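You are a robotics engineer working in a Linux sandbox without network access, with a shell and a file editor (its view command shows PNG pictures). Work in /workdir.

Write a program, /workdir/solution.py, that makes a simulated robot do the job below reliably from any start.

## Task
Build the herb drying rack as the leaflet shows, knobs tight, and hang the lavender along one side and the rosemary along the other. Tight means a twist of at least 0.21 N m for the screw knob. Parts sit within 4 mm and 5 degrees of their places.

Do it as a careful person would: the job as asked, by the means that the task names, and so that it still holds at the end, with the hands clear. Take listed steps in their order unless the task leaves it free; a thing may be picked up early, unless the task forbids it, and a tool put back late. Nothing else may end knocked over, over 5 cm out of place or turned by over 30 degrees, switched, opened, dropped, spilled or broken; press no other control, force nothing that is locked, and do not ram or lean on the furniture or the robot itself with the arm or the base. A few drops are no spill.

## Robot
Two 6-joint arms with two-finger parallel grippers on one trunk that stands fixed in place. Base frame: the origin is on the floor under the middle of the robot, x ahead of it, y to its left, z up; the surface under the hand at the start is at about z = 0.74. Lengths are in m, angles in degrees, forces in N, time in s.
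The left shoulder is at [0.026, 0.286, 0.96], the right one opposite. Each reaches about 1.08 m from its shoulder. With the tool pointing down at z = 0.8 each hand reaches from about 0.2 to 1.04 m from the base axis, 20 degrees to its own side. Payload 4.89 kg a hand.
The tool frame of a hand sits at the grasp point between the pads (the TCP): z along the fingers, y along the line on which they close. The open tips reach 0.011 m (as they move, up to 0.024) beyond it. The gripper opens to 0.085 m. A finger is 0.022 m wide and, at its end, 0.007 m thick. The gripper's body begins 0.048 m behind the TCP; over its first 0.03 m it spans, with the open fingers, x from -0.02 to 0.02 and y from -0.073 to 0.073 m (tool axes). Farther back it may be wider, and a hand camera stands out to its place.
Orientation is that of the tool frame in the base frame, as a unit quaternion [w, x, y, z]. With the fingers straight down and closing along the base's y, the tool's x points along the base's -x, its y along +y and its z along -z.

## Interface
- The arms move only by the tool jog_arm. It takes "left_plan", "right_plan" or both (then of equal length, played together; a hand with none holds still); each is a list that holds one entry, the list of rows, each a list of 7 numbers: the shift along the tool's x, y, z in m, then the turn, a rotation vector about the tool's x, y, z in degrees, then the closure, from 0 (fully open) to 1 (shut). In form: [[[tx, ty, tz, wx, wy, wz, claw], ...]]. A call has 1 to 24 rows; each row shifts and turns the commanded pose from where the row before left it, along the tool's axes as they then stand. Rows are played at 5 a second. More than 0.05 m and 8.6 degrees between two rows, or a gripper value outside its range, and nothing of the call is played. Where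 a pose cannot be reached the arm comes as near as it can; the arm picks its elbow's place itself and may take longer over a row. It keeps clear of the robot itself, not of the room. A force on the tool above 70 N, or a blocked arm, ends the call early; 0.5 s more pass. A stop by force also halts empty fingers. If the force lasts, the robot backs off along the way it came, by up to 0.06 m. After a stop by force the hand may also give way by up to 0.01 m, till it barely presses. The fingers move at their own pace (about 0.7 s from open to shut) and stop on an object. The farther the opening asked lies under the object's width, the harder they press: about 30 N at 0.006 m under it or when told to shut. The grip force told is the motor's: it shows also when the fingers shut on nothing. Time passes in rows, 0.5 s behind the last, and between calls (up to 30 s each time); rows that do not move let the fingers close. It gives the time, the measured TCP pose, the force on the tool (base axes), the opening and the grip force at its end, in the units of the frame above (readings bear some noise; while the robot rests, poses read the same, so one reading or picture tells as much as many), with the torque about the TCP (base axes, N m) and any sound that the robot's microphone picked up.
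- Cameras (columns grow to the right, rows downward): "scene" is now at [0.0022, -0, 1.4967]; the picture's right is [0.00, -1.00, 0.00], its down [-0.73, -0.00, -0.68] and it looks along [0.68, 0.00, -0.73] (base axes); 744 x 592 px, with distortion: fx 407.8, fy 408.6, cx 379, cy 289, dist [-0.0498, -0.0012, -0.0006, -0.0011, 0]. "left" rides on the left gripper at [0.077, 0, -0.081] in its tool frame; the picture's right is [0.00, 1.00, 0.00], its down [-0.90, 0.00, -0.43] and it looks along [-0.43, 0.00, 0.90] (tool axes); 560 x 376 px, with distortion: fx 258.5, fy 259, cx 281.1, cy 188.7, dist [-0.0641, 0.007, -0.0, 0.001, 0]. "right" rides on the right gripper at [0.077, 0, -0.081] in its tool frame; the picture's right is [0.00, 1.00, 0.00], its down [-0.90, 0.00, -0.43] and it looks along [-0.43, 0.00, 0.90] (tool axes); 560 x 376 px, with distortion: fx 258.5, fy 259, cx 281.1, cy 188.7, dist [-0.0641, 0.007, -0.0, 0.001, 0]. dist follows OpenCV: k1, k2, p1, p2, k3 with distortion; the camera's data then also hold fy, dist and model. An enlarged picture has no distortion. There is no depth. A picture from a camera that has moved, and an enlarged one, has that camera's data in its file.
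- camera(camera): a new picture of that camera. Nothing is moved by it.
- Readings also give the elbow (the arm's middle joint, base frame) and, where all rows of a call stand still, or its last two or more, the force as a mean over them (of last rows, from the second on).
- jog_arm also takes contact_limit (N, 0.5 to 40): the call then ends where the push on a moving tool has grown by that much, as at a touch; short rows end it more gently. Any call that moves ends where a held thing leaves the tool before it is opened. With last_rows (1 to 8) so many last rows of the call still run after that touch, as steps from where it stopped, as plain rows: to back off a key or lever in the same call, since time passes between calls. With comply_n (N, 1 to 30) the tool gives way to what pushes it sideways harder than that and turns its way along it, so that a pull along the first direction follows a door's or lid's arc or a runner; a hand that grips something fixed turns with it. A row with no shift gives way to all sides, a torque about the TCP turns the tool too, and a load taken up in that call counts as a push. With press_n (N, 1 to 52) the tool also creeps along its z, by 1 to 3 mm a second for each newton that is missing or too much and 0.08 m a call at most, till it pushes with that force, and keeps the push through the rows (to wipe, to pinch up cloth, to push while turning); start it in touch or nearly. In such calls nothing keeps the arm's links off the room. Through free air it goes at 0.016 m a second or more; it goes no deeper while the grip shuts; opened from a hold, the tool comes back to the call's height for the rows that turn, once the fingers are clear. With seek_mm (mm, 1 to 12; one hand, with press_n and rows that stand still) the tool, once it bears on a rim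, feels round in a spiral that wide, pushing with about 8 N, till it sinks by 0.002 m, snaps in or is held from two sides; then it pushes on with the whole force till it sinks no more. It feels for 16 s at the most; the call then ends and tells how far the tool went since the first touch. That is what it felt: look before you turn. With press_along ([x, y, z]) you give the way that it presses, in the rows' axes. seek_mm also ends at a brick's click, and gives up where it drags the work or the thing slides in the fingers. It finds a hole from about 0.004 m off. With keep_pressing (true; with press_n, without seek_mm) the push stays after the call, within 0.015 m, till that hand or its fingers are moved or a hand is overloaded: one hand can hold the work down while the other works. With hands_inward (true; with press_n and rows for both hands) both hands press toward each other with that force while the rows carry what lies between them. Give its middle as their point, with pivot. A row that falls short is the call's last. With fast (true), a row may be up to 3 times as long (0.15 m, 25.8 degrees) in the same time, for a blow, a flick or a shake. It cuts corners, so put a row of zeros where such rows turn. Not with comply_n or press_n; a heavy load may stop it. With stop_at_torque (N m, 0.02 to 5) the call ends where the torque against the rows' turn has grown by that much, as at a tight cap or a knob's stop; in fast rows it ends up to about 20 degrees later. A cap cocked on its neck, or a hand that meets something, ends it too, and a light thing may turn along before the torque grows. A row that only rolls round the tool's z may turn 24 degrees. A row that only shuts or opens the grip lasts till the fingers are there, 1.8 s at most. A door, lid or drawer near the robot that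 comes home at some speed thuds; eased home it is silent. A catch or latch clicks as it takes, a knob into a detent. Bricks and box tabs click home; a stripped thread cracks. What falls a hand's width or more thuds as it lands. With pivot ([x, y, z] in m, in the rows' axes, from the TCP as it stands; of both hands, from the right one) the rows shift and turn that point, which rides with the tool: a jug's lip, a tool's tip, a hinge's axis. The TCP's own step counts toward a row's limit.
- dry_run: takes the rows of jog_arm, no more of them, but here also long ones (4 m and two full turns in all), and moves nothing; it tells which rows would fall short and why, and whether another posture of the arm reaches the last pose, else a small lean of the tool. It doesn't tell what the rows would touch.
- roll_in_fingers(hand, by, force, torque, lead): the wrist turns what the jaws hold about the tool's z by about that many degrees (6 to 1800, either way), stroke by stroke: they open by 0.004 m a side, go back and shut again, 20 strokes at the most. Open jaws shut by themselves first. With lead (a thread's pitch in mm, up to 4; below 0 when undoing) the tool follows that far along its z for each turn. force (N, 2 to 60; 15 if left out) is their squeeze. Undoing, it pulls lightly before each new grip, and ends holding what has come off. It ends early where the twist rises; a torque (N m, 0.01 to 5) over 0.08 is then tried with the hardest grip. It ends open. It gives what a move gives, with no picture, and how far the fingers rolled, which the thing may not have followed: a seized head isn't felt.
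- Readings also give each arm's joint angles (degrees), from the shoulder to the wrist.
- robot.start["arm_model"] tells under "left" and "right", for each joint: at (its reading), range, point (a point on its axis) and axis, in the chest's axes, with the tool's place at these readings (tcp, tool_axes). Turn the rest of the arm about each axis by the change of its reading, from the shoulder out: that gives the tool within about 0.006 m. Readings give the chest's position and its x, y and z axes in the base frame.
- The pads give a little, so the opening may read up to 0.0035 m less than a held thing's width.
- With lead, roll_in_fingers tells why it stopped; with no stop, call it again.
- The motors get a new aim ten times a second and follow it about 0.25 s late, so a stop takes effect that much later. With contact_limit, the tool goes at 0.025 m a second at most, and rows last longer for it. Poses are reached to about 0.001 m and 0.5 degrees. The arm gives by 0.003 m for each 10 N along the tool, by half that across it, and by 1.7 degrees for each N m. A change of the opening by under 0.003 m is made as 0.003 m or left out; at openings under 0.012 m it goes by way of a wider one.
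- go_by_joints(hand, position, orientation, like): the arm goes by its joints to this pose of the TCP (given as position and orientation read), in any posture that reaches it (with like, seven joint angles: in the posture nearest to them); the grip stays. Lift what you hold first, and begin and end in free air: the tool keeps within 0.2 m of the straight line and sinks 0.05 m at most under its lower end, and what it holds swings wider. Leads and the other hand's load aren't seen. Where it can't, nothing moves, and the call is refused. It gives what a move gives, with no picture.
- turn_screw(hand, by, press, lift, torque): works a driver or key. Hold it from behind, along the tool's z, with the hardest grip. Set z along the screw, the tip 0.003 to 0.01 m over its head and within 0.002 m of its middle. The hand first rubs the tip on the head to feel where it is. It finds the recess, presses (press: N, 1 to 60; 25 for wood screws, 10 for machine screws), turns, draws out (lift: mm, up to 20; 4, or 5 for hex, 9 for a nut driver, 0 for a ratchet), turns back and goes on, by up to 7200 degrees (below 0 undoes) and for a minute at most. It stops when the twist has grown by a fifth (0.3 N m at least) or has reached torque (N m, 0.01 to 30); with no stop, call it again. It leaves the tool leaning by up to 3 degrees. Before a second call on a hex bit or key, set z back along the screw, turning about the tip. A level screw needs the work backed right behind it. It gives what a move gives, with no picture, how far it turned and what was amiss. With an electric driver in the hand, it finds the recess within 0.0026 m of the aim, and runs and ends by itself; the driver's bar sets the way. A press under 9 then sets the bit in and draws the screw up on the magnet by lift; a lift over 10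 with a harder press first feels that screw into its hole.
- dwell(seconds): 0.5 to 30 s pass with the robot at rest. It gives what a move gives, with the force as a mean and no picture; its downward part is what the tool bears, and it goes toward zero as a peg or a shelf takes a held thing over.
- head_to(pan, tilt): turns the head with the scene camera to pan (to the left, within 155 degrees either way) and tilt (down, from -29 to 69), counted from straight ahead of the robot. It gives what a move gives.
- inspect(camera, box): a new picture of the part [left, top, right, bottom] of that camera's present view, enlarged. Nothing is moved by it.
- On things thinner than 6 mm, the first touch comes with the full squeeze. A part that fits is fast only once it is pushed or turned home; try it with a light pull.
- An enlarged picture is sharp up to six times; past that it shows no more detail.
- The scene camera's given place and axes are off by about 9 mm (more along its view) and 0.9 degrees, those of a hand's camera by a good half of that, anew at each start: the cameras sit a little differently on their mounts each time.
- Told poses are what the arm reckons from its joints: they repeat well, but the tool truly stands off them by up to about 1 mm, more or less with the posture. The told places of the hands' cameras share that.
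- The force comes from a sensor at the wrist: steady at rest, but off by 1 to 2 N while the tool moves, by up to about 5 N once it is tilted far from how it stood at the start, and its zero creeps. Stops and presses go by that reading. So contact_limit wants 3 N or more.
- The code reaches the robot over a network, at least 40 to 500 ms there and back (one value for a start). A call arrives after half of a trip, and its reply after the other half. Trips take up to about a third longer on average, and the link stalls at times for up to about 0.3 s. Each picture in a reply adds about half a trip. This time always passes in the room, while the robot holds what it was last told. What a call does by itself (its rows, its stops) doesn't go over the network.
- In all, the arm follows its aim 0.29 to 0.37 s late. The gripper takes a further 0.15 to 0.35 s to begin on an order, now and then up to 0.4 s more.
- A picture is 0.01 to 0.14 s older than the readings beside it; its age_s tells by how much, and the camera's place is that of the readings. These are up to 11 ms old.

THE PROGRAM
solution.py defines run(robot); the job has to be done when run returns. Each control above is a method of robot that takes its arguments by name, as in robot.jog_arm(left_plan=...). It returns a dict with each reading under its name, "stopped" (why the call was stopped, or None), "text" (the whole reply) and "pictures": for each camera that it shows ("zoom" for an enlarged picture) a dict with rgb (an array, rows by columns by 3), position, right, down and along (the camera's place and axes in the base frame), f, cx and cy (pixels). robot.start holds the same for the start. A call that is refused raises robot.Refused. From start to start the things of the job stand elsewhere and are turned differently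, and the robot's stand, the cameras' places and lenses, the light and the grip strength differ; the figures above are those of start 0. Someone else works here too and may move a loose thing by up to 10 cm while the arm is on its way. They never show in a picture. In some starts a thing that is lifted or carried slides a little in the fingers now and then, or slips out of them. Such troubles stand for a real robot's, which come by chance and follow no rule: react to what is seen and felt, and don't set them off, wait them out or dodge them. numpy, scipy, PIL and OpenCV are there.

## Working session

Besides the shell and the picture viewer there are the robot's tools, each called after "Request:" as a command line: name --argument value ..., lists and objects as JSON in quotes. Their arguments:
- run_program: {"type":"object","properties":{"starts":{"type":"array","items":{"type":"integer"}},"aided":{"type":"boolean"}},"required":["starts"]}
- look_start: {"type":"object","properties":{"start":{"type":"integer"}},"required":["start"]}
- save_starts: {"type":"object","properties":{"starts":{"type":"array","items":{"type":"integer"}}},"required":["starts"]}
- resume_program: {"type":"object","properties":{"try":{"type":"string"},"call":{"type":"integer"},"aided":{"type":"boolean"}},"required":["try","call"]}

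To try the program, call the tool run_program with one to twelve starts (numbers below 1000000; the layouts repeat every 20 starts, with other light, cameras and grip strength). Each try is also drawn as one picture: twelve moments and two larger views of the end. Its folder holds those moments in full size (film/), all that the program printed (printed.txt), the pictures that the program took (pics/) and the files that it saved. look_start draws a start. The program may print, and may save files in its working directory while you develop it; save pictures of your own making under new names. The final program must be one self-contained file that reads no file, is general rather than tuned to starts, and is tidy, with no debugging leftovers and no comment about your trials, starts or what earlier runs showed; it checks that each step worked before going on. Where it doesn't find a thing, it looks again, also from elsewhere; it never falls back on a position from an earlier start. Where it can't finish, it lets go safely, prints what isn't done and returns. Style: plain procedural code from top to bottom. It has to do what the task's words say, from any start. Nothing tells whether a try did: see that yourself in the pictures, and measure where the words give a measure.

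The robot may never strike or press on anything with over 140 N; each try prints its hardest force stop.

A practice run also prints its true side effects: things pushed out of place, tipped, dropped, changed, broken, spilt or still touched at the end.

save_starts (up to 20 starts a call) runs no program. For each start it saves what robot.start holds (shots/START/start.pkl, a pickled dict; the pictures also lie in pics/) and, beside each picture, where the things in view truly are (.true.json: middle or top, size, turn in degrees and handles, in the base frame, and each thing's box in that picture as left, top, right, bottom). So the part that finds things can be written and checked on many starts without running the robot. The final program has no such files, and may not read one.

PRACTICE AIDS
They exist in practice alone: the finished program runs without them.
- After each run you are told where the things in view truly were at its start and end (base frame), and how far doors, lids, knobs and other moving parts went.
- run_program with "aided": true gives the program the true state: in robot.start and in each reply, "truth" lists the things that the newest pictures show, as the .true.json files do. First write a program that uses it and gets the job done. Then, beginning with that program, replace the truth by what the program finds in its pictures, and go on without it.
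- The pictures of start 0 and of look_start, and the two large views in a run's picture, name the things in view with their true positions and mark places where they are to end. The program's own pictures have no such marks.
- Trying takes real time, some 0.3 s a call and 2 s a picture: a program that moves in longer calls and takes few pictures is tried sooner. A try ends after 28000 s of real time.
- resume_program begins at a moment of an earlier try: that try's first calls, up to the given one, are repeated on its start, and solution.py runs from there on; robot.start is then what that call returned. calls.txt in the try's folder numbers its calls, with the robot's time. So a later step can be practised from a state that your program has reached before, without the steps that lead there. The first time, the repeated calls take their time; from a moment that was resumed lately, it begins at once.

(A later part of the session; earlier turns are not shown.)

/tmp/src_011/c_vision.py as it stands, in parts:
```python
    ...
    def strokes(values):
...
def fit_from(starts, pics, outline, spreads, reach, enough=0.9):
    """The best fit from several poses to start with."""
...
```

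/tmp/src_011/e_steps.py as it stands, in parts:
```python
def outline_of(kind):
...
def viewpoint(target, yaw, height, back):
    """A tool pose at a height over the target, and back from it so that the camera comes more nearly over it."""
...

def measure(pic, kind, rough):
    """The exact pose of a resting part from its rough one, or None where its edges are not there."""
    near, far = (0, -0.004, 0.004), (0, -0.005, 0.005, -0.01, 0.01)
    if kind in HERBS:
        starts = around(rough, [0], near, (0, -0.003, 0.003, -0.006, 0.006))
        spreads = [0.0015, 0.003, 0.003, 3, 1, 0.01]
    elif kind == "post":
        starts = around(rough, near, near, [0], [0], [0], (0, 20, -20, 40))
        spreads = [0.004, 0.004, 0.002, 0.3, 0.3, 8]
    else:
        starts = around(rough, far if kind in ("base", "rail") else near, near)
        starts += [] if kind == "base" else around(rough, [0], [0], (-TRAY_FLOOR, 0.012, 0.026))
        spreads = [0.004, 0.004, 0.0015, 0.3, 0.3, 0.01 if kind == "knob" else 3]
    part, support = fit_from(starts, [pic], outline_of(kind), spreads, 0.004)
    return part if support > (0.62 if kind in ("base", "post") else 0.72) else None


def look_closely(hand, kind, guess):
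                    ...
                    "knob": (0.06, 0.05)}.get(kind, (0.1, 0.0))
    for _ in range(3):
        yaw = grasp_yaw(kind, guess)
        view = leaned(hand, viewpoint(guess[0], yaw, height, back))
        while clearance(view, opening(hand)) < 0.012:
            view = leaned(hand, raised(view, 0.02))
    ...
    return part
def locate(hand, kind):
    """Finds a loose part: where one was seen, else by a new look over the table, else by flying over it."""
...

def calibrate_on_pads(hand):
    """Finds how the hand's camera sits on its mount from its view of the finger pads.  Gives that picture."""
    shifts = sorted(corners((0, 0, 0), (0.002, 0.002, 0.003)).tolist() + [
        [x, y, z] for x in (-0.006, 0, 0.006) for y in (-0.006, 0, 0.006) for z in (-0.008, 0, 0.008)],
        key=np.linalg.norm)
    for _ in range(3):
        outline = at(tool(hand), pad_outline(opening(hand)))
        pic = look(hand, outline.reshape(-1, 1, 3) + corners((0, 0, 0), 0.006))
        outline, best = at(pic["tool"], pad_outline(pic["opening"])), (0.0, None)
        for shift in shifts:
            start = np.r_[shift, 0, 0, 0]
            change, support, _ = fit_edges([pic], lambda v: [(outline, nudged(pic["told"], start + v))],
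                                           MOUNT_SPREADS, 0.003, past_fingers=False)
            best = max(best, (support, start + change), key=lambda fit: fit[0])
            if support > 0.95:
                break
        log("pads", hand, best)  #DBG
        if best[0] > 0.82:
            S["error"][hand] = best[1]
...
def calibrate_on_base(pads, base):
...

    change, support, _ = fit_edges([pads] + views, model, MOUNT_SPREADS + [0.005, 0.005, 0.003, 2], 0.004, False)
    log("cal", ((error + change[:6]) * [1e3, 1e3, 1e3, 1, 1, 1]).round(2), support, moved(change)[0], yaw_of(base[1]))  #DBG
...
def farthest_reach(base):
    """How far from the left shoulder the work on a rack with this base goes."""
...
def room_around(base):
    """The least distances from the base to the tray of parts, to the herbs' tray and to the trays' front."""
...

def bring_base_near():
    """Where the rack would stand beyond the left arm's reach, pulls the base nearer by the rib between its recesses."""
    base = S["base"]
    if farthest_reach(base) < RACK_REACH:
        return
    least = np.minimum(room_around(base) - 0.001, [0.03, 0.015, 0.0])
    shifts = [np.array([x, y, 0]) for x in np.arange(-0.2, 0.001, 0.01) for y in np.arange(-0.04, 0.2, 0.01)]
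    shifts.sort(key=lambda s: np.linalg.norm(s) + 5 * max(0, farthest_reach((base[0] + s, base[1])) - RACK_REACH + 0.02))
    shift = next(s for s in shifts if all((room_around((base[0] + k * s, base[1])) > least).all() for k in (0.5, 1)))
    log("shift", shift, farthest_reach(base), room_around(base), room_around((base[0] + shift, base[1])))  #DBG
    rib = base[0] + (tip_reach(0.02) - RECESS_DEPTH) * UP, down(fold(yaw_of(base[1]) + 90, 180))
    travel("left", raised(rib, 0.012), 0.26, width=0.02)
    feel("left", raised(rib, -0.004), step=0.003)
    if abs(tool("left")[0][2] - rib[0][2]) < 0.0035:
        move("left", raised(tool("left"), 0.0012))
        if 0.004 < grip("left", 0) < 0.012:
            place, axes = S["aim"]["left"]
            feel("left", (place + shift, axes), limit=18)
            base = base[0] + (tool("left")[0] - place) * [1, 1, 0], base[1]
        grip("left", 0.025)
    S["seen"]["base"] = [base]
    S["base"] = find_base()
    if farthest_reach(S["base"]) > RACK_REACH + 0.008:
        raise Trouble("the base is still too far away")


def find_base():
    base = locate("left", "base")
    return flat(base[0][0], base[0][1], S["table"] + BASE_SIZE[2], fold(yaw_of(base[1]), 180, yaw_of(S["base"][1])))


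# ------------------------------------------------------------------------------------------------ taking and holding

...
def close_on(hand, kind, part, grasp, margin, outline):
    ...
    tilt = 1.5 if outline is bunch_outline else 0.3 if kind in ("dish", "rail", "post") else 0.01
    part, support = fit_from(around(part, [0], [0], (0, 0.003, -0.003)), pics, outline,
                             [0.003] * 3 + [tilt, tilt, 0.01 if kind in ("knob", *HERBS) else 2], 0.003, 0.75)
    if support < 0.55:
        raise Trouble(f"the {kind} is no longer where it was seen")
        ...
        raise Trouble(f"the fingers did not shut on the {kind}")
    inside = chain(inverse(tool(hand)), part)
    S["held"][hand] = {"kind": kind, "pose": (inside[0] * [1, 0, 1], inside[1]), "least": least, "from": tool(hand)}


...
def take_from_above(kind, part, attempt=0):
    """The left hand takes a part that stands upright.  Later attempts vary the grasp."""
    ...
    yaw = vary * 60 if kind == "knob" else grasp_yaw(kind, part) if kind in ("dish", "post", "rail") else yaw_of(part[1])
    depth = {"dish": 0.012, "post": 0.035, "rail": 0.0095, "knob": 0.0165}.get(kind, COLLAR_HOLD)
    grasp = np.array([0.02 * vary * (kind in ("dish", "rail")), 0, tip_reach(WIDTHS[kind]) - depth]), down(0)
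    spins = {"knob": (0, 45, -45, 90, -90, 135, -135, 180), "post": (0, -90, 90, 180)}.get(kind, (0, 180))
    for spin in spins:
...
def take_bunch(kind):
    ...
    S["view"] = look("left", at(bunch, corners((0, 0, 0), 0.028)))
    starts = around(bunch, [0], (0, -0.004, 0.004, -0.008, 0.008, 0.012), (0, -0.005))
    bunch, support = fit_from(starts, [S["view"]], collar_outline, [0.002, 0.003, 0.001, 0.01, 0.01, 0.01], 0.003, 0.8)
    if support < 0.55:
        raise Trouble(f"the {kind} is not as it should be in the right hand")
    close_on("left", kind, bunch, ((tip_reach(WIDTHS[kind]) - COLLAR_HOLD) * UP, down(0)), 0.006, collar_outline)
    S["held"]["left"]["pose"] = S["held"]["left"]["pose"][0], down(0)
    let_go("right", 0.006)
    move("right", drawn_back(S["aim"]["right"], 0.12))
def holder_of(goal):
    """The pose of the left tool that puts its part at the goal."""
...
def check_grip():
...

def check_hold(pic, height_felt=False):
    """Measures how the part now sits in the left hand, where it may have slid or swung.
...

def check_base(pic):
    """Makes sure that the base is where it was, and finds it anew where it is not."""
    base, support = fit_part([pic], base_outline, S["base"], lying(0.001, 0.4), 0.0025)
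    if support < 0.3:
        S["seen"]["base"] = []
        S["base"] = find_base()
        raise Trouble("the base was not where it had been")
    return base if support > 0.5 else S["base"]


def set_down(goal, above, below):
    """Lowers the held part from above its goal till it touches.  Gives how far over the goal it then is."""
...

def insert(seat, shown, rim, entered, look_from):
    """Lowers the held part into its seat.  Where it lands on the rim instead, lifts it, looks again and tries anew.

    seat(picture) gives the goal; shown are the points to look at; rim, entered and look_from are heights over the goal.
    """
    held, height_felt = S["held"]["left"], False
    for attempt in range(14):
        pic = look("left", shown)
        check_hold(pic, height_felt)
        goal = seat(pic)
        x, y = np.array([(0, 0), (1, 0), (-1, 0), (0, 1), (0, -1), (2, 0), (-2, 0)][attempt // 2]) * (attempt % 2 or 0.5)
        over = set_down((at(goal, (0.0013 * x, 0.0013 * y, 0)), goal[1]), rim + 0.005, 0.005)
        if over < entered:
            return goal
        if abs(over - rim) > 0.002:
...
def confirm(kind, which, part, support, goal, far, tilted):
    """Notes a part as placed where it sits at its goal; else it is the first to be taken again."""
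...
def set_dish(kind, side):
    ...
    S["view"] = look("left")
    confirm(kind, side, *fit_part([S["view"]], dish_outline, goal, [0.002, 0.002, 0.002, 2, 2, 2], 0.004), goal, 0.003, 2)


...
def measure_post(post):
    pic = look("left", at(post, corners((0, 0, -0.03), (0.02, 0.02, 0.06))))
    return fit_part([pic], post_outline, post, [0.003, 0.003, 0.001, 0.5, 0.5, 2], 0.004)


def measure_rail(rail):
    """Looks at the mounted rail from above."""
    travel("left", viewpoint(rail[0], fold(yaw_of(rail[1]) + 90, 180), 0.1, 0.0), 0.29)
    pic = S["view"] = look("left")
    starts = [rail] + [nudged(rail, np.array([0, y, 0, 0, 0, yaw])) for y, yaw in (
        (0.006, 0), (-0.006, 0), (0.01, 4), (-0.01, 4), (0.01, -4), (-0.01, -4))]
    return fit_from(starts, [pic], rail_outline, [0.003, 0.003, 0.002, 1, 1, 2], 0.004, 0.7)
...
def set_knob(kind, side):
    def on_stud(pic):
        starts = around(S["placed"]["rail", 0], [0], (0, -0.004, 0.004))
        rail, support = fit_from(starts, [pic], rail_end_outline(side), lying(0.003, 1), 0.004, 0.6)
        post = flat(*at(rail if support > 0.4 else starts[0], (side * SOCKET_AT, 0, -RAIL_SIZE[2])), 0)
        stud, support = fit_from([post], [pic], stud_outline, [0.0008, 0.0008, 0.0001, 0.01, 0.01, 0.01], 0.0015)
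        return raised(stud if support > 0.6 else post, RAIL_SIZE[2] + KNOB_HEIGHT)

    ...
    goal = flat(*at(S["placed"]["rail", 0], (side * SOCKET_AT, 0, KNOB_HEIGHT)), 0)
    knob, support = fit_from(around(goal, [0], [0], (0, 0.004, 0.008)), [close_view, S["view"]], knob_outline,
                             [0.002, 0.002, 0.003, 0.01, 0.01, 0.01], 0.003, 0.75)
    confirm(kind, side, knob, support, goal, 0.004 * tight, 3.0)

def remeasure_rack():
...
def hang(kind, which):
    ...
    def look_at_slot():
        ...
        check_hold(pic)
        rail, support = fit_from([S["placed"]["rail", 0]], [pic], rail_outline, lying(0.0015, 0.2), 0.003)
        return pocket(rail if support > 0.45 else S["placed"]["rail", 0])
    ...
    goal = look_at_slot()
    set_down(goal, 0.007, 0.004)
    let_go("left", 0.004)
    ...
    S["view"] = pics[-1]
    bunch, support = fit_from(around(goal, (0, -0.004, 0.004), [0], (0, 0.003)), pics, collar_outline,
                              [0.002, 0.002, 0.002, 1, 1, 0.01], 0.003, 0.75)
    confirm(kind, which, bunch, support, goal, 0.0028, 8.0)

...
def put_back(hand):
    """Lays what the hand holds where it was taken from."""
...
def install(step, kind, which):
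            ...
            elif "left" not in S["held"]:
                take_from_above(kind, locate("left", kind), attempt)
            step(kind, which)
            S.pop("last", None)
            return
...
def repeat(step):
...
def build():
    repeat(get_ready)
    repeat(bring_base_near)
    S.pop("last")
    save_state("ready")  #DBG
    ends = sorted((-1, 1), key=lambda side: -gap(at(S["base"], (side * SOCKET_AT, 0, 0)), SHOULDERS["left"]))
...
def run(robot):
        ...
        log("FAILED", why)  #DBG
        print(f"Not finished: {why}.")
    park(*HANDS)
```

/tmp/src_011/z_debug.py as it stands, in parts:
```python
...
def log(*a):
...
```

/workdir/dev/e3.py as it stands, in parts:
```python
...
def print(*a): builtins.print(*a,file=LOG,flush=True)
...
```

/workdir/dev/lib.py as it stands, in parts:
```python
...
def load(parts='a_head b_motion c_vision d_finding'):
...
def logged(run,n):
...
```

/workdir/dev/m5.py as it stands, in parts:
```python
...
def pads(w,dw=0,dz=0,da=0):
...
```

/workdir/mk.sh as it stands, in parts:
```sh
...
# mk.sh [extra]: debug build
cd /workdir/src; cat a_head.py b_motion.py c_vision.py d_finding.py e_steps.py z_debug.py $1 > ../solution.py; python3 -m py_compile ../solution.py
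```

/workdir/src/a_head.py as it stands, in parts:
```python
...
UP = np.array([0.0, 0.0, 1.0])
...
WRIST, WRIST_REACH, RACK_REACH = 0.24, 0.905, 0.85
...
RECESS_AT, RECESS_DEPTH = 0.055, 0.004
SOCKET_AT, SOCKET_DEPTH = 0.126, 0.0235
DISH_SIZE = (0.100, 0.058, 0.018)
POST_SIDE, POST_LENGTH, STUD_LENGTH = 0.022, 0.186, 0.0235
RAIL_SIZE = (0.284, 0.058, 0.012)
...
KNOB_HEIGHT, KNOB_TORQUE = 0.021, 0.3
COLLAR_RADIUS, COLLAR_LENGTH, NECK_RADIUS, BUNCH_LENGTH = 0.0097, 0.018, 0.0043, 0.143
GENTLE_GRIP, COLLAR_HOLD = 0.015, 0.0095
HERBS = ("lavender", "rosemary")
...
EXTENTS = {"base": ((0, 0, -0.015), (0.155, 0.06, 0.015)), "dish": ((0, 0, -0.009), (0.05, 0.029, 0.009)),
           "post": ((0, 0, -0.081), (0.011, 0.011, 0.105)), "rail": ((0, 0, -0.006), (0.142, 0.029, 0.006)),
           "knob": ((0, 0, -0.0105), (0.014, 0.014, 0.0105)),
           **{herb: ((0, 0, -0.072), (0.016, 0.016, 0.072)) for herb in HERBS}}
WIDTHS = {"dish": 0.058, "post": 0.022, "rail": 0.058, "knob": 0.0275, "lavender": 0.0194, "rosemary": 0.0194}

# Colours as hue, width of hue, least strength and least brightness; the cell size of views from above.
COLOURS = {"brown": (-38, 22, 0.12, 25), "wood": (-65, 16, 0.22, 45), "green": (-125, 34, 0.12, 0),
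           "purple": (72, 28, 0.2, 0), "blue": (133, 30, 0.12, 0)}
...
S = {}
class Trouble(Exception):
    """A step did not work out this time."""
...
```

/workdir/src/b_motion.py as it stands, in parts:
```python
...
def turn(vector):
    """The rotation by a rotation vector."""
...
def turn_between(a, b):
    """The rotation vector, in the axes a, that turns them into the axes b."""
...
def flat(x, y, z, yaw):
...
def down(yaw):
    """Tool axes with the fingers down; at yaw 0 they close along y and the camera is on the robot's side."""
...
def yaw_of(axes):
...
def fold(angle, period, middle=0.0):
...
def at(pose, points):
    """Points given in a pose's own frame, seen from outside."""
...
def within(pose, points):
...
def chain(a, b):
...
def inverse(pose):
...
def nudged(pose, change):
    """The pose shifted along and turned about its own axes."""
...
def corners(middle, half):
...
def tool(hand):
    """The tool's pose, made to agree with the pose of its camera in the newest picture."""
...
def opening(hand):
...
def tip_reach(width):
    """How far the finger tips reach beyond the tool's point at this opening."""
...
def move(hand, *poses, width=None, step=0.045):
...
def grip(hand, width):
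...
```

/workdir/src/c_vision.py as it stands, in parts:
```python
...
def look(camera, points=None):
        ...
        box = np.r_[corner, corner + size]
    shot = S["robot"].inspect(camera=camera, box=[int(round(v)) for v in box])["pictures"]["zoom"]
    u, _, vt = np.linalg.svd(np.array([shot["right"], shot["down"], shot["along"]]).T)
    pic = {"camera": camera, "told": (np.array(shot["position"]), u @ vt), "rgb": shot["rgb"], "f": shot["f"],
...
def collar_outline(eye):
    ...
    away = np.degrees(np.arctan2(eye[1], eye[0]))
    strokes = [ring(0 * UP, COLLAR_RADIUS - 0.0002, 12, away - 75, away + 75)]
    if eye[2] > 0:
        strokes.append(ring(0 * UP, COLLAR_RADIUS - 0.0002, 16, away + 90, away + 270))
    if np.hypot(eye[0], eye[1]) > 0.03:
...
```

View /tmp/a.png

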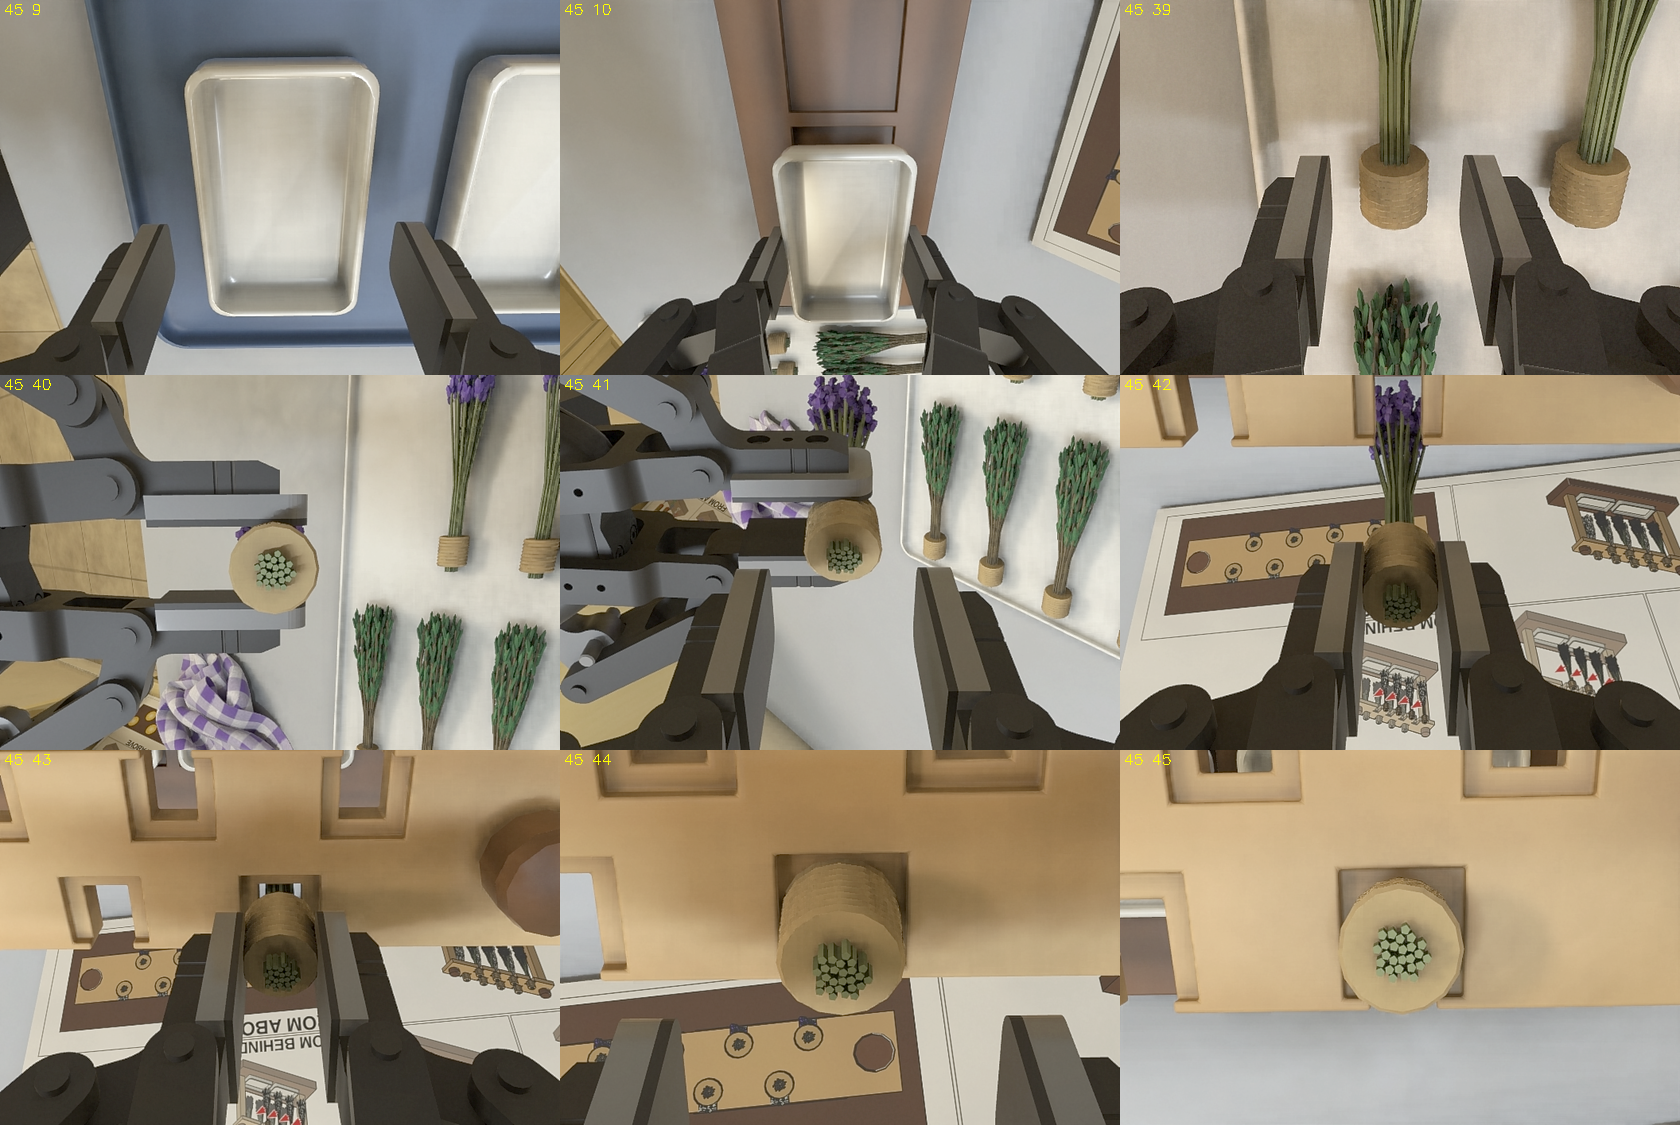

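```bash
cd /workdir && cat > dev/t6.py <<'E'
import sys,time,re; sys.path.insert(0,'/workdir/dev')
from lib import *
G=load(); G['log_job']=lambda *a:None; globals().update(G); np.set_printoptions(suppress=True,linewidth=200)
S['placed']={}
R=[];R2=[]
for run in ('011_start45','011_start44','011_start42','011_start46','011_start41','010_start3'):
    L=open(f'/workdir/runs/{run}/log.txt').read()
    for a,b,x,y,z,yaw in re.findall(r'FIT \[(\d+), (\d+)\] collar_outline sup=\S+ at=\[\s*(\S+)\s+(\S+)\s+(\S+?)\s*\] yaw=(\S+)',L)[:8]:
        P=[logged(run,int(n)) for n in (a,b)]; p=np.array([float(v)/1e3 for v in (x,y,z)])
        pose=(p,turn([-45,0,0])) if p[2]>.99 else flat(*p,0)
        eyes=[within(pose,q['pose'][0]) for q in P]
        def model(v):
            o=[]
            for e,q in zip(eyes,P):
                s=[ring(0*UP,.0095+v[3],28)]
                if np.hypot(*e[:2])>.03: s.append(flanks(e,.0097+v[4],-.002,-.011,8))
                o.append((at(pose,np.concatenate(s)+v[:3]),q['pose']))
            return o
        v,s,m=fit_edges(P,model,[.002,.002,.002,.0004,.0004]); R.append(np.r_[p[2]>.99,1e3*v,s])
    for a,b,x,y,z,yaw in re.findall(r'FIT \[(\d+), (\d+)\] dish_outline sup=\S+ at=\[\s*(\S+)\s+(\S+)\s+(\S+?)\s*\] yaw=(\S+)',L)[:2]:
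        P=[logged(run,int(n)) for n in (a,b,int(b)+1)]; pose=flat(float(x)/1e3,float(y)/1e3,P[0]['table']+.022,float(yaw))
        hand=chain(P[2]['tool'],(np.array([0,0,tip_reach(.058)-.012]),down(0)))
        r=fit_part(P[2:],dish_outline,[hand],[.002,.0004,.002,.3,1.5,.3]); 
        r2=fit_part(P[:2],dish_outline,[pose],[.002,.002,.002,1.5,1.5,1])
        print(run[-2:],a,'hand',(1e3*within(hand,r[0][0])).round(1),turn_between(hand[1],r[0][1]).round(1),round(r[1],2),'rest',(1e3*within(pose,r2[0][0])).round(1),turn_between(pose[1],r2[0][1]).round(1),round(r2[1],2))
R=np.array(R)
for k in (0,1): print(np.median(R[R[:,0]==k],0).round(2),R[R[:,0]==k].std(0).round(2))
E
python3 dev/t6.py; python3 dev/ov.py /workdir/runs/011_start43 1 9r; python3 - <<'E'
import cv2
im=cv2.imread('/tmp/a.png');cv2.imwrite('/tmp/a.png',cv2.resize(im[110:340,190:380],None,fx=4,fy=4,interpolation=cv2.INTER_CUBIC))
E
```

```text
45 8 hand [ 0.1 -0.1 -0.8] [-0.1  0.7  0. ] 0.91 rest [0.  0.  0.8] [-0.1  0.2 -0. ] 1.0
45 12 hand [ 0.4 -0.1 -1.5] [-0.   1.   0.1] 0.91 rest [ 0.  -0.   0.7] [0.2 0.2 0.1] 1.0
44 8 hand [ 0.1 -0.   0.2] [-0.1 -0.  -0. ] 0.88 rest [-0.  -0.   0.1] [0.  0.1 0. ] 1.0
44 12 hand [ 0.3  0.  -0.7] [-0.1  1.4  0.1] 0.92 rest [0.2 0.  0.4] [0.1 0.2 0. ] 1.0
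42 7 hand [ 0.2 -0.1 -0.3] [-0.1 -0.4  0. ] 0.9 rest [ 0.  -0.   0.1] [ 0.1  0.1 -0. ] 1.0
42 11 hand [-3.2 -0.  -5.2] [-0.1 -1.   0.2] 0.96 rest [-2.7 -0.   0.2] [ 0.1  0.1 -0. ] 1.0
46 10 hand [-0.  -0.  -0.1] [-0.   1.3  0. ] 0.93 rest [ 0.  -0.1  0.2] [0.2 0.2 0. ] 1.0
46 14 hand [-0.6  0.  -1.3] [-0.   1.1  0.1] 0.91 rest [ 0.1 -0.   0.6] [0.1 0.2 0. ] 1.0
41 9 hand [ 0.4 -0.1  0.4] [ 0.1 -0.1 -0.1] 0.92 rest [ 0.1 -0.   0.1] [-0.1  0.1  0. ] 1.0
41 16 hand [-0.1 -0.1 -0.3] [ 0.1  1.5 -0.1] 0.91 rest [-0.  -0.   0.3] [-0.1  0.2 -0. ] 1.0
[ 0.    0.2   0.06 -0.64  0.41  0.21  0.97] [0.   0.37 0.13 0.84 0.3  0.12 0.01]
[ 1.   -0.24  0.07 -0.88  0.38  0.18  0.88] [0.   0.31 0.15 0.86 0.05 0.03 0.03]
```

View /tmp/a.png

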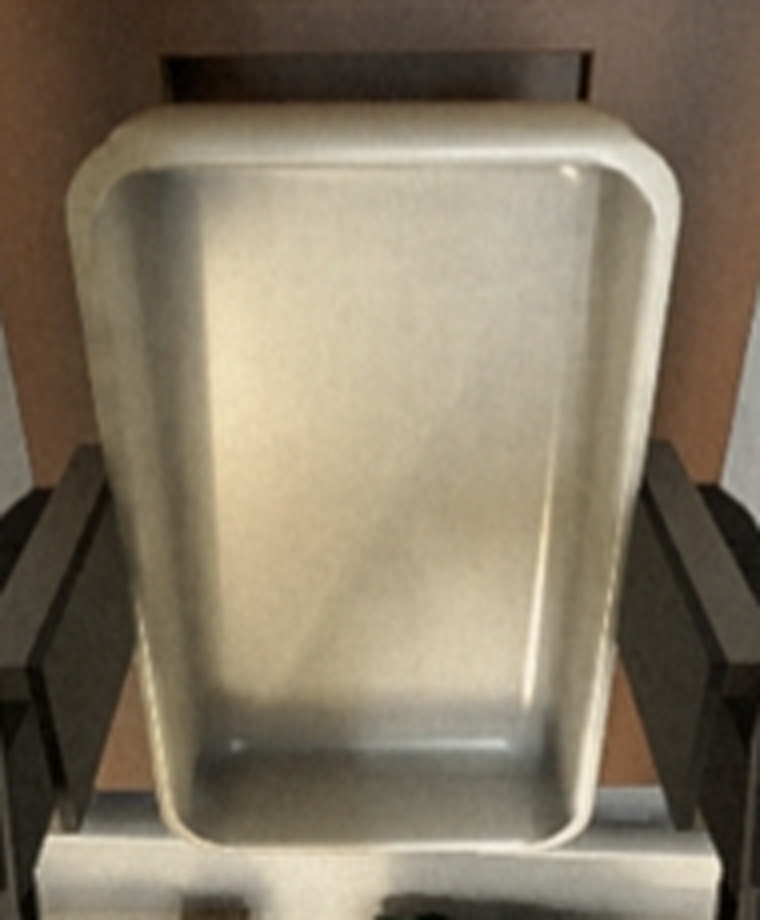

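```bash
cd /workdir && cat > /tmp/e4.py <<'E'
import sys; sys.path.insert(0,'/workdir')
from sub import sub, subdef
sub('a_head.py','= 0.0097, 0.018, 0.0043, 0.143','= 0.0099, 0.018, 0.0043, 0.143')
sub('a_head.py','GENTLE_GRIP, COLLAR_HOLD = 0.015, 0.0095','GENTLE_GRIP = 0.015')
sub('a_head.py','''WIDTHS = {"dish": 0.058, "post": 0.022, "rail": 0.058, "knob": 0.0275, "lavender": 0.0194, "rosemary": 0.0194}
''','''WIDTHS = {"dish": 0.058, "post": 0.022, "rail": 0.058, "knob": 0.0275, "lavender": 0.0194, "rosemary": 0.0194}
# How far the left hand's finger tips reach down each part.
DEPTHS = {"dish": 0.012, "post": 0.035, "rail": 0.0095, "knob": 0.0165, "lavender": 0.0095, "rosemary": 0.0095}
''')
F='c_vision.py'
sub(F,'''    strokes = [ring(0 * UP, COLLAR_RADIUS - 0.0002, 12, away - 75, away + 75)]
    if eye[2] > 0:
        strokes.append(ring(0 * UP, COLLAR_RADIUS - 0.0002, 16, away + 90, away + 270))''','''    strokes = [ring(0 * UP, COLLAR_RADIUS, 12, away - 75, away + 75)]
    if eye[2] > 0:
        strokes.append(ring(0 * UP, COLLAR_RADIUS, 16, away + 90, away + 270))''')
F='e_steps.py'
subdef(F,'measure','''def measure(pic, kind, rough):
    """The exact pose of a resting part from its rough one, or None where its edges are not there.

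    The part may also lie on another one, and so be nearer to the camera.
    """
    sight = (rough[0] - pic["pose"][0]) / (rough[0] - pic["pose"][0])[2]
    starts = [(rough[0] + level * sight, rough[1]) for level in (0, 0.012, 0.026)]
    spreads = [0.005, 0.005, 0.002, 0.3, 0.3, 0.01 if kind == "knob" else 3]
    if kind in HERBS:
        spreads = [0.002, 0.003, 0.004, 3, 1, 0.01]
    elif kind == "post":
        starts = around(rough, [0], [0], [0], [0], [0], (0, 15, -15, 30, -30, 45))
    elif kind == "base":
        starts = around(rough, (0, -0.008, 0.008), [0])
    part, support = fit_part([pic], outline_of(kind), starts, spreads)
    return part if support > (0.62 if kind in ("base", "post") else 0.72) else None
''')
subdef(F,'calibrate_on_pads','''def calibrate_on_pads(hand):
    """Finds how the hand's camera sits on its mount from its view of the finger pads.  Gives that picture."""
    for _ in range(3):
        outline = at(tool(hand), pad_outline(opening(hand)))
        pic = look(hand, outline.reshape(-1, 1, 3) + corners((0, 0, 0), 0.006))
        outline, fits = at(pic["tool"], pad_outline(pic["opening"])), []
        for start in np.c_[corners((0, 0, 0), (0.003, 0.003, 0.004)), np.zeros((8, 3))]:
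            change, support, merit = fit_edges([pic], lambda v: [(outline, nudged(pic["told"], start + v))],
                                               MOUNT_SPREADS, past_fingers=False)
            fits.append((merit, support, start + change))
        _, support, error = max(fits, key=lambda fit: fit[0])
        log("pads", hand, round(support, 2), (error * [1e3, 1e3, 1e3, 1, 1, 1]).round(2))  #DBG
        if support > 0.8:
            S["error"][hand] = error
            return pic
        move(hand, (S["aim"][hand][0], turn([0, 0, -40]) @ S["aim"][hand][1]))
    raise Trouble(f"the {hand} camera does not show the finger pads clearly")
''')
sub(F,'MOUNT_SPREADS + [0.005, 0.005, 0.003, 2], 0.004, False)','MOUNT_SPREADS + [0.004, 0.004, 0.002, 1], False)')
subdef(F,'bring_base_near','''def bring_base_near():
    """Where the rack would stand beyond the left arm's reach, pulls the base nearer by the rib between its recesses."""
    def moved(change):
        return base[0] + [change[0], change[1], 0], turn([0, 0, change[2]]) @ base[1]

    def cost(change):
        return np.hypot(*change[:2]) + abs(change[2]) / 300 + 5 * max(0, farthest_reach(moved(change)) - RACK_REACH + 0.02)

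    base = S["base"]
    least = np.minimum(room_around(base) - 0.001, [0.025, 0.015, 0.0])
    changes = np.mgrid[-0.2:0.001:0.01, -0.04:0.2:0.01, -20:21:10].reshape(3, -1).T
    change = next(change for change in sorted(changes, key=cost)
                  if all((room_around(moved(share * change)) > least).all() for share in (0.5, 1)))
    log("shift", change, farthest_reach(base), farthest_reach(moved(change)), room_around(base), room_around(moved(change)))  #DBG
    if farthest_reach(base) < max(RACK_REACH, farthest_reach(moved(change)) + 0.005):
        return
    rib = base[0] + (tip_reach(0.02) - RECESS_DEPTH) * UP, down(fold(yaw_of(base[1]) + 90, 180))
    travel("left", raised(rib, 0.012), 0.26, width=0.02)
    feel("left", raised(rib, -0.004), step=0.003)
    if abs(tool("left")[0][2] - rib[0][2]) < 0.0035:
        move("left", raised(tool("left"), 0.0012))
        if 0.004 < grip("left", 0) < 0.012:
            hold = chain(inverse(S["aim"]["left"]), base)
            feel("left", chain(moved(change), inverse(hold)), limit=18)
            base = chain(tool("left"), hold)
        grip("left", 0.025)
    S["seen"]["base"] = [flat(*base[0], yaw_of(base[1]))]
    find_base()
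''')
subdef(F,'find_base','''def find_base():
    """Finds the base anew.  What is mounted on it has gone along with it."""
    old, found = S["base"], locate("left", "base")
    S["base"] = flat(*found[0][:2], old[0][2], fold(yaw_of(found[1]), 180, yaw_of(old[1])))
    S["placed"] = {key: chain(S["base"], chain(inverse(old), part)) for key, part in S["placed"].items()}
''')
sub(F,'''    part, support = fit_from(around(part, [0], [0], (0, 0.003, -0.003)), pics, outline,
                             [0.003] * 3 + [tilt, tilt, 0.01 if kind in ("knob", *HERBS) else 2], 0.003, 0.75)
''','''    part, support = fit_part(pics, outline, [part], [0.003] * 3 + [tilt, tilt, 0.01 if kind in ("knob", *HERBS) else 2])
''')
sub(F,'''    inside = chain(inverse(tool(hand)), part)
    S["held"][hand] = {"kind": kind, "pose": (inside[0] * [1, 0, 1], inside[1]), "least": least, "from": tool(hand)}
''','''    place, axes = chain(inverse(tool(hand)), part)
    inside = place * [1, 0, 1], axes
    S["held"][hand] = {"kind": kind, "pose": inside, "taken": inside, "least": least, "from": tool(hand)}
''')
sub(F,'''    depth = {"dish": 0.012, "post": 0.035, "rail": 0.0095, "knob": 0.0165}.get(kind, COLLAR_HOLD)
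    grasp = np.array([0.02 * vary * (kind in ("dish", "rail")), 0, tip_reach(WIDTHS[kind]) - depth]), down(0)
''','''    grasp = np.array([0.02 * vary * (kind in ("dish", "rail")), 0, tip_reach(WIDTHS[kind]) - DEPTHS[kind]]), down(0)
''')
sub(F,'''    starts = around(bunch, [0], (0, -0.004, 0.004, -0.008, 0.008, 0.012), (0, -0.005))
    bunch, support = fit_from(starts, [S["view"]], collar_outline, [0.002, 0.003, 0.001, 0.01, 0.01, 0.01], 0.003, 0.8)
''','''    starts = around(bunch, [0], (0, -0.006, 0.006), (0, -0.005))
    bunch, support = fit_part([S["view"]], collar_outline, starts, [0.002, 0.003, 0.0015, 0.01, 0.01, 0.01])
''')
sub(F,'''((tip_reach(WIDTHS[kind]) - COLLAR_HOLD) * UP, down(0)), 0.006, collar_outline)
    S["held"]["left"]["pose"] = S["held"]["left"]["pose"][0], down(0)
''','''((tip_reach(WIDTHS[kind]) - DEPTHS[kind]) * UP, down(0)), 0.006, collar_outline)
    inside = S["held"]["left"]["pose"][0], down(0)
    S["held"]["left"].update({"pose": inside, "taken": inside, "from": (S["spare"] + BUNCH_LENGTH * UP, down(0))})
''')
subdef(F,'check_hold','''def check_hold(pic):
    """Measures how the part now sits in the left hand, where it may have slid or swung, and what it hides."""
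    held = S["held"]["left"]
    kind, was = held["kind"], chain(pic["tool"], held["taken"])
    outline, long = held_post_outline if kind == "post" else outline_of(kind), kind in ("dish", "post", "rail")
    starts = around(was, [0], [0], np.arange(0, -DEPTHS[kind], -0.004), [0], (0, 6, -6) if long else [0])
    part, support = fit_part([pic], outline, starts, [0.001, 0.0004, 0.0015, 0.3, 1.5 if long else 0.01, 0.3])
    box = corners(*EXTENTS[kind])
    if support > 0.55:
        slight = kind == "dish" and np.abs(at(part, box) - at(was, box)).max() < 0.0022
        held["pose"] = held["taken"] if slight else chain(inverse(pic["tool"]), part)
    part = chain(pic["tool"], held["pose"])
    pic["held"] = covered(pic, [at(part, outline(within(part, pic["pose"][0]))[:, 0])])
''')
subdef(F,'check_base','''def check_base(pic):
    """Makes sure that the base is where it was, and finds it anew where it is not."""
    base, support = fit_part([pic], base_outline, [S["base"]], lying(0.0015, 0.4))
    if support < 0.4:
        S["seen"]["base"] = [S["base"]]
        find_base()
        raise Trouble("the base was not where it had been")
    return base
''')
subdef(F,'set_down','''def set_down(goal, above):
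    """Lowers the held part to above its goal, lines it up, and goes on till it touches.  Gives how high it then is."""
    pose, held = holder_of(goal), S["held"]["left"]
    foot = -POST_LENGTH * UP * (held["kind"] == "post")
    if not feel("left", raised(pose, above), limit=4.0):
        for _ in range(4):
            move("left", raised(pose, above))
            miss = (at(goal, foot) - at(chain(tool("left"), held["pose"]), foot)) * [1, 1, 0]
            log("miss", (1e3 * miss).round(1))  #DBG
            if np.linalg.norm(miss) < 0.0006:
                break
            pose = pose[0] + 0.6 * miss, pose[1]
        feel("left", raised(S["aim"]["left"], -above - 0.005), limit=3.0)
    check_grip()
    log("set_down", (1e3 * (at(chain(tool("left"), held["pose"]), foot) - at(goal, foot))).round(1))  #DBG
    return tool("left")[0][2] - pose[0][2]
''')
subdef(F,'insert','''def insert(seat, shown, rim, entered, look_from):
    """Lowers the held part into its seat.  Where it lands on the rim instead, lifts it, looks again and tries anew.

    seat(picture) gives the goal; shown are the points to look at; rim, entered and look_from are heights over the goal.
    """
    for x, y in ((0, 0), (0, 0), (1, 0), (-1, 0), (0, 1), (0, -1), (2, 0), (-2, 0)):
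        pic = look("left", shown)
        check_hold(pic)
        goal = seat(pic)
        if set_down((at(goal, (0.0012 * x, 0.0012 * y, 0)), goal[1]), rim + 0.005) < entered:
            return goal
        move("left", raised(S["aim"]["left"], look_from - rim))
    raise Trouble(f"the {S['held']['left']['kind']} does not go into its seat")
''')
sub(F,'''    confirm(kind, side, *fit_part([S["view"]], dish_outline, goal, [0.002, 0.002, 0.002, 2, 2, 2], 0.004), goal, 0.003, 2)
''','''    dish, support = fit_part([S["view"]], dish_outline, [goal], [0.002, 0.002, 0.002, 2, 2, 2])
    confirm(kind, side, dish, support, goal, 0.003, 2)
''')
sub(F,'''post_outline, post, [0.003, 0.003, 0.001, 0.5, 0.5, 2], 0.004)''','''post_outline, [post], [0.003, 0.003, 0.001, 0.5, 0.5, 2])''')
subdef(F,'measure_rail','''def measure_rail(rail):
    """Looks at the mounted rail from above."""
    travel("left", viewpoint(rail[0], fold(yaw_of(rail[1]) + 90, 180), 0.1, 0.0), 0.29)
    S["view"] = look("left")
    return fit_part([S["view"]], rail_outline, around(rail, [0], (0, -0.006, 0.006)), [0.003, 0.003, 0.002, 1, 1, 2])
''')
sub(F,'''        starts = around(S["placed"]["rail", 0], [0], (0, -0.004, 0.004))
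        rail, support = fit_from(starts, [pic], rail_end_outline(side), lying(0.003, 1), 0.004, 0.6)
        post = flat(*at(rail if support > 0.4 else starts[0], (side * SOCKET_AT, 0, -RAIL_SIZE[2])), 0)
        stud, support = fit_from([post], [pic], stud_outline, [0.0008, 0.0008, 0.0001, 0.01, 0.01, 0.01], 0.0015)
''','''        rail, support = fit_part([pic], rail_end_outline(side), [S["placed"]["rail", 0]], lying(0.003, 1))
        if support < 0.4:
            remeasure_rack()
            raise Trouble("the rail was not where it had been")
        post = flat(*at(rail, (side * SOCKET_AT, 0, -RAIL_SIZE[2])), 0)
        stud, support = fit_part([pic], stud_outline, [post], [0.0007, 0.0007, 0.0001, 0.01, 0.01, 0.01])
''')
sub(F,'''    knob, support = fit_from(around(goal, [0], [0], (0, 0.004, 0.008)), [close_view, S["view"]], knob_outline,
                             [0.002, 0.002, 0.003, 0.01, 0.01, 0.01], 0.003, 0.75)
''','''    knob, support = fit_part([close_view, S["view"]], knob_outline, [goal], [0.002, 0.002, 0.003, 0.01, 0.01, 0.01])
''')
sub(F,'''fit_from([S["placed"]["rail", 0]], [pic], rail_outline, lying(0.0015, 0.2), 0.003)''','''fit_part([pic], rail_outline, [S["placed"]["rail", 0]], lying(0.0015, 0.2))''')
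sub(F,'''    set_down(goal, 0.007, 0.004)''','''    set_down(goal, 0.007)''')
sub(F,'''    bunch, support = fit_from(around(goal, (0, -0.004, 0.004), [0], (0, 0.003)), pics, collar_outline,
                              [0.002, 0.002, 0.002, 1, 1, 0.01], 0.003, 0.75)
''','''    bunch, support = fit_part(pics, collar_outline, [goal], [0.003, 0.002, 0.002, 1, 1, 0.01])
''')
sub(F,'''    repeat(bring_base_near)
    S.pop("last")
''','''    for _ in range(3):
        repeat(bring_base_near)
    S.pop("last")
''')
sub(F,'''                take_from_above(kind, locate("left", kind), attempt)
''','''                take_from_above(kind, locate("left", kind), attempt)
                S.setdefault("spare", S["last"][0] - DISH_SIZE[2] * UP)
''')
sub(F,'''        print(f"Not finished: {why}.")
''','''        print(f"Not finished: {why}.")
        for hand in list(S["held"]):
            put_back(hand)
''')
sub('c_vision.py','''    shot = S["robot"].inspect(camera=camera, box=[int(round(v)) for v in box])["pictures"]["zoom"]
''','''    reply = S["robot"].inspect(camera=camera, box=[int(round(v)) for v in box])
    log_truth(reply)  #DBG
    shot = reply["pictures"]["zoom"]
''')
open('/workdir/src/z_debug.py','a').write('''
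def log_truth(reply):
    old = S.get("truth") or []
    t = reply.get("truth") or []
    if isinstance(t, dict): t = t.get("things", [])
    S["truth"] = t
    with open("truth.pkl", "ab") as f: pickle.dump((S.get("n", 0) + 1, S["reply"]["time"], t), f)
KIND = {"base": "base", "dish": "dish", "post": "post", "held": "post", "stud": "post", "rail": "rail", "outline": "rail", "knob": "knob", "collar": "lavender", "bunch": "lavender", "lying": "post"}
def log_job(pics, outline, starts, spreads, part, support, merit):
    name = outline.__name__; kind = KIND[name.split("_")[0]]; extra = ""
    side = outline.__closure__[0].cell_contents if outline.__closure__ else None
    things = [t for t in S.get("truth") or [] if ("bunch" if kind == "lavender" else kind) in t["name"] and "centre" in t]
    middle = at(part, EXTENTS[kind][0]); true = None
    if things:
        true = min(things, key=lambda t: np.linalg.norm(middle - t["centre"]))
        extra = f"err={(1e3 * (middle - true['centre'])).round(1)} tilt={true.get('tilt')}"
    with open("jobs.pkl", "ab") as f: pickle.dump(dict(pics=[p["n"] for p in pics], poses=[p["pose"] for p in pics], held=[p.get("held") is not None for p in pics], name=name, side=side, starts=starts, spreads=spreads, part=part, support=support, merit=merit, true=true, placed=dict(S["placed"]), kind=kind), f)
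    log(f"FIT {[p['n'] for p in pics]} {name} sup={support:.2f} m={merit:.0f} at={(part[0] * 1e3).round(1)} yaw={yaw_of(part[1]):.1f} d={(1e3 * within(starts[0], part[0])).round(1)} {turn_between(starts[0][1], part[1]).round(1)} {extra}")
''')
E
python3 /tmp/e4.py && ./mk.sh && python3 dev/names.py; cat > dev/t7.py <<'E'
import sys,time,re; sys.path.insert(0,'/workdir/dev')
from lib import *
G=load(); G['log_job']=lambda *a:None; globals().update(G); np.set_printoptions(suppress=True,linewidth=200)
S['placed']={}
for d in sorted(glob.glob('/workdir/runs/01[01]*')):
    run=os.path.basename(d); L=open(d+'/log.txt').read(); out=[]
    for n,hand in re.findall(r'pic (\d+) (\w+) f=\d+\npads',L):
        pic=logged(run,int(n)); outline, fits = at(pic["tool"], pad_outline(pic["opening"])), []
        for start in np.c_[corners((0, 0, 0), (0.003, 0.003, 0.004)), np.zeros((8, 3))]:
            change, support, merit = fit_edges([pic], lambda v: [(outline, nudged(pic["told"], start + v))],MOUNT_SPREADS, past_fingers=False)
            fits.append((merit, support, start + change))
        m,s,error=max(fits,key=lambda f:f[0]); out+=[hand[0],round(s,2),sum(f[0]>m-2.5 for f in fits)]; pads=pic
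    m=re.search(r'base_outline sup=\S+ at=\[\s*(\S+)\s+(\S+)\s+(\S+?)\s*\] yaw=(\S+).*\n.*\npic (\d+) .*\n.*\npic (\d+) .*\ncal (.*)',L)
    base=flat(*[float(v)/1e3 for v in m.groups()[:3]],float(m[4])); views=[logged(run,int(m[k])) for k in (5,6)]
    outlines = [base_outline(within(base, view["pose"][0])) for view in views]
    def moved(v): return nudged(base, np.r_[v[6:9], 0, 0, v[9]])
    def model(v):
        shapes = [at(pads["tool"], pad_outline(pads["opening"]))] + [at(moved(v), outline) for outline in outlines]
        return [(shape, nudged(pic["told"], error + v[:6])) for shape, pic in zip(shapes, [pads] + views)]
    change, support, me = fit_edges([pads] + views, model, MOUNT_SPREADS + [0.004, 0.004, 0.002, 1], False)
    print(run,*out,((error + change[:6]) * [1e3, 1e3, 1e3, 1, 1, 1]).round(1), round(support,2),(1e3*moved(change)[0]).round(1),'old',re.search(r'\] (0\.\d\d)',m[7])[1], json.load(open(f'/workdir/shots/{int(run.split("start")[1])%20}/pics/000_scene.true.json'))['things'][0]['centre'] if 0 else [t['centre'] for t in json.load(open(f'/workdir/shots/{int(run.split("start")[1])%20}/pics/000_scene.true.json'))['things'] if 'base' in t['name']])
E
python3 dev/t7.py
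```

```text
unused ['os', 'run', 'time']
long [255, 418, 848, 941, 1016, 1251, 1378, 1379, 1400, 1404, 1409, 1410]
010_start21 r 1.0 4 l 1.0 6 [ 2.2  3.7  0.8 -0.6 -0.2  0.2] 0.96 [618.5  86.6 768.5] old 0.95 [[0.618, 0.085, 0.755]]
010_start3 r 0.99 4 l 0.99 4 [ 0.8 -1.9  9.2 -0.  -0.2  0.1] 0.98 [627.4 194.1 768.7] old 0.97 [[0.628, 0.193, 0.755]]
010_start38 r 1.0 7 l 1.0 8 [-0.3 -0.5 -0.4 -0.5 -0.1 -0.2] 0.97 [837.1 138.5 769.6] old 0.96 [[0.837, 0.138, 0.755]]
011_start41 r 1.0 6 l 1.0 3 [-5.5  5.4  6.7  0.5  0.3  0.3] 0.85 [619.   85.9 770.3] old 0.97 [[0.618, 0.085, 0.755]]
011_start42 r 1.0 4 l 1.0 4 [-4.2 -0.9 -6.7  0.4  0.1  0.6] 0.97 [587.2  47.2 768.8] old 0.96 [[0.588, 0.047, 0.755]]
011_start43 r 1.0 3 l 0.99 4 [ 0.1  3.2  7.5  0.2 -0.4  0.3] 0.86 [627.5 196.1 768.6] old 0.85 [[0.628, 0.193, 0.755]]
011_start44 r 0.99 2 l 1.0 7 [-4.8  1.1 -0.8 -0.2  0.5  0.1] 0.97 [665.4 -87.9 768.8] old 0.96 [[0.665, -0.088, 0.755]]
011_start45 r 1.0 4 l 1.0 8 [-0.8 -1.4  3.1 -0.4 -0.2  0.6] 0.98 [773.6  61.4 768.3] old 0.98 [[0.774, 0.061, 0.755]]
011_start46 r 0.99 7 l 1.0 5 [-3.6  0.4 -2.4 -0.1  0.2 -0.2] 0.95 [812.2  29.8 768.3] old 0.94 [[0.813, 0.031, 0.755]]
011_start47 r 0.93 1 l 1.0 2 [ 1.4  6.6 -6.2 -0.1 -0.4 -0.5] 0.84 [672.2  83.5 768.3] old 0.83 [[0.673, 0.081, 0.755]]
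011_start48 r 1.0 5 l 1.0 6 [-0.5  1.5 -1.7  0.4  0.3  0.2] 0.99 [668.7 -61.3 769.9] old 0.98 [[0.669, -0.06, 0.755]]
```

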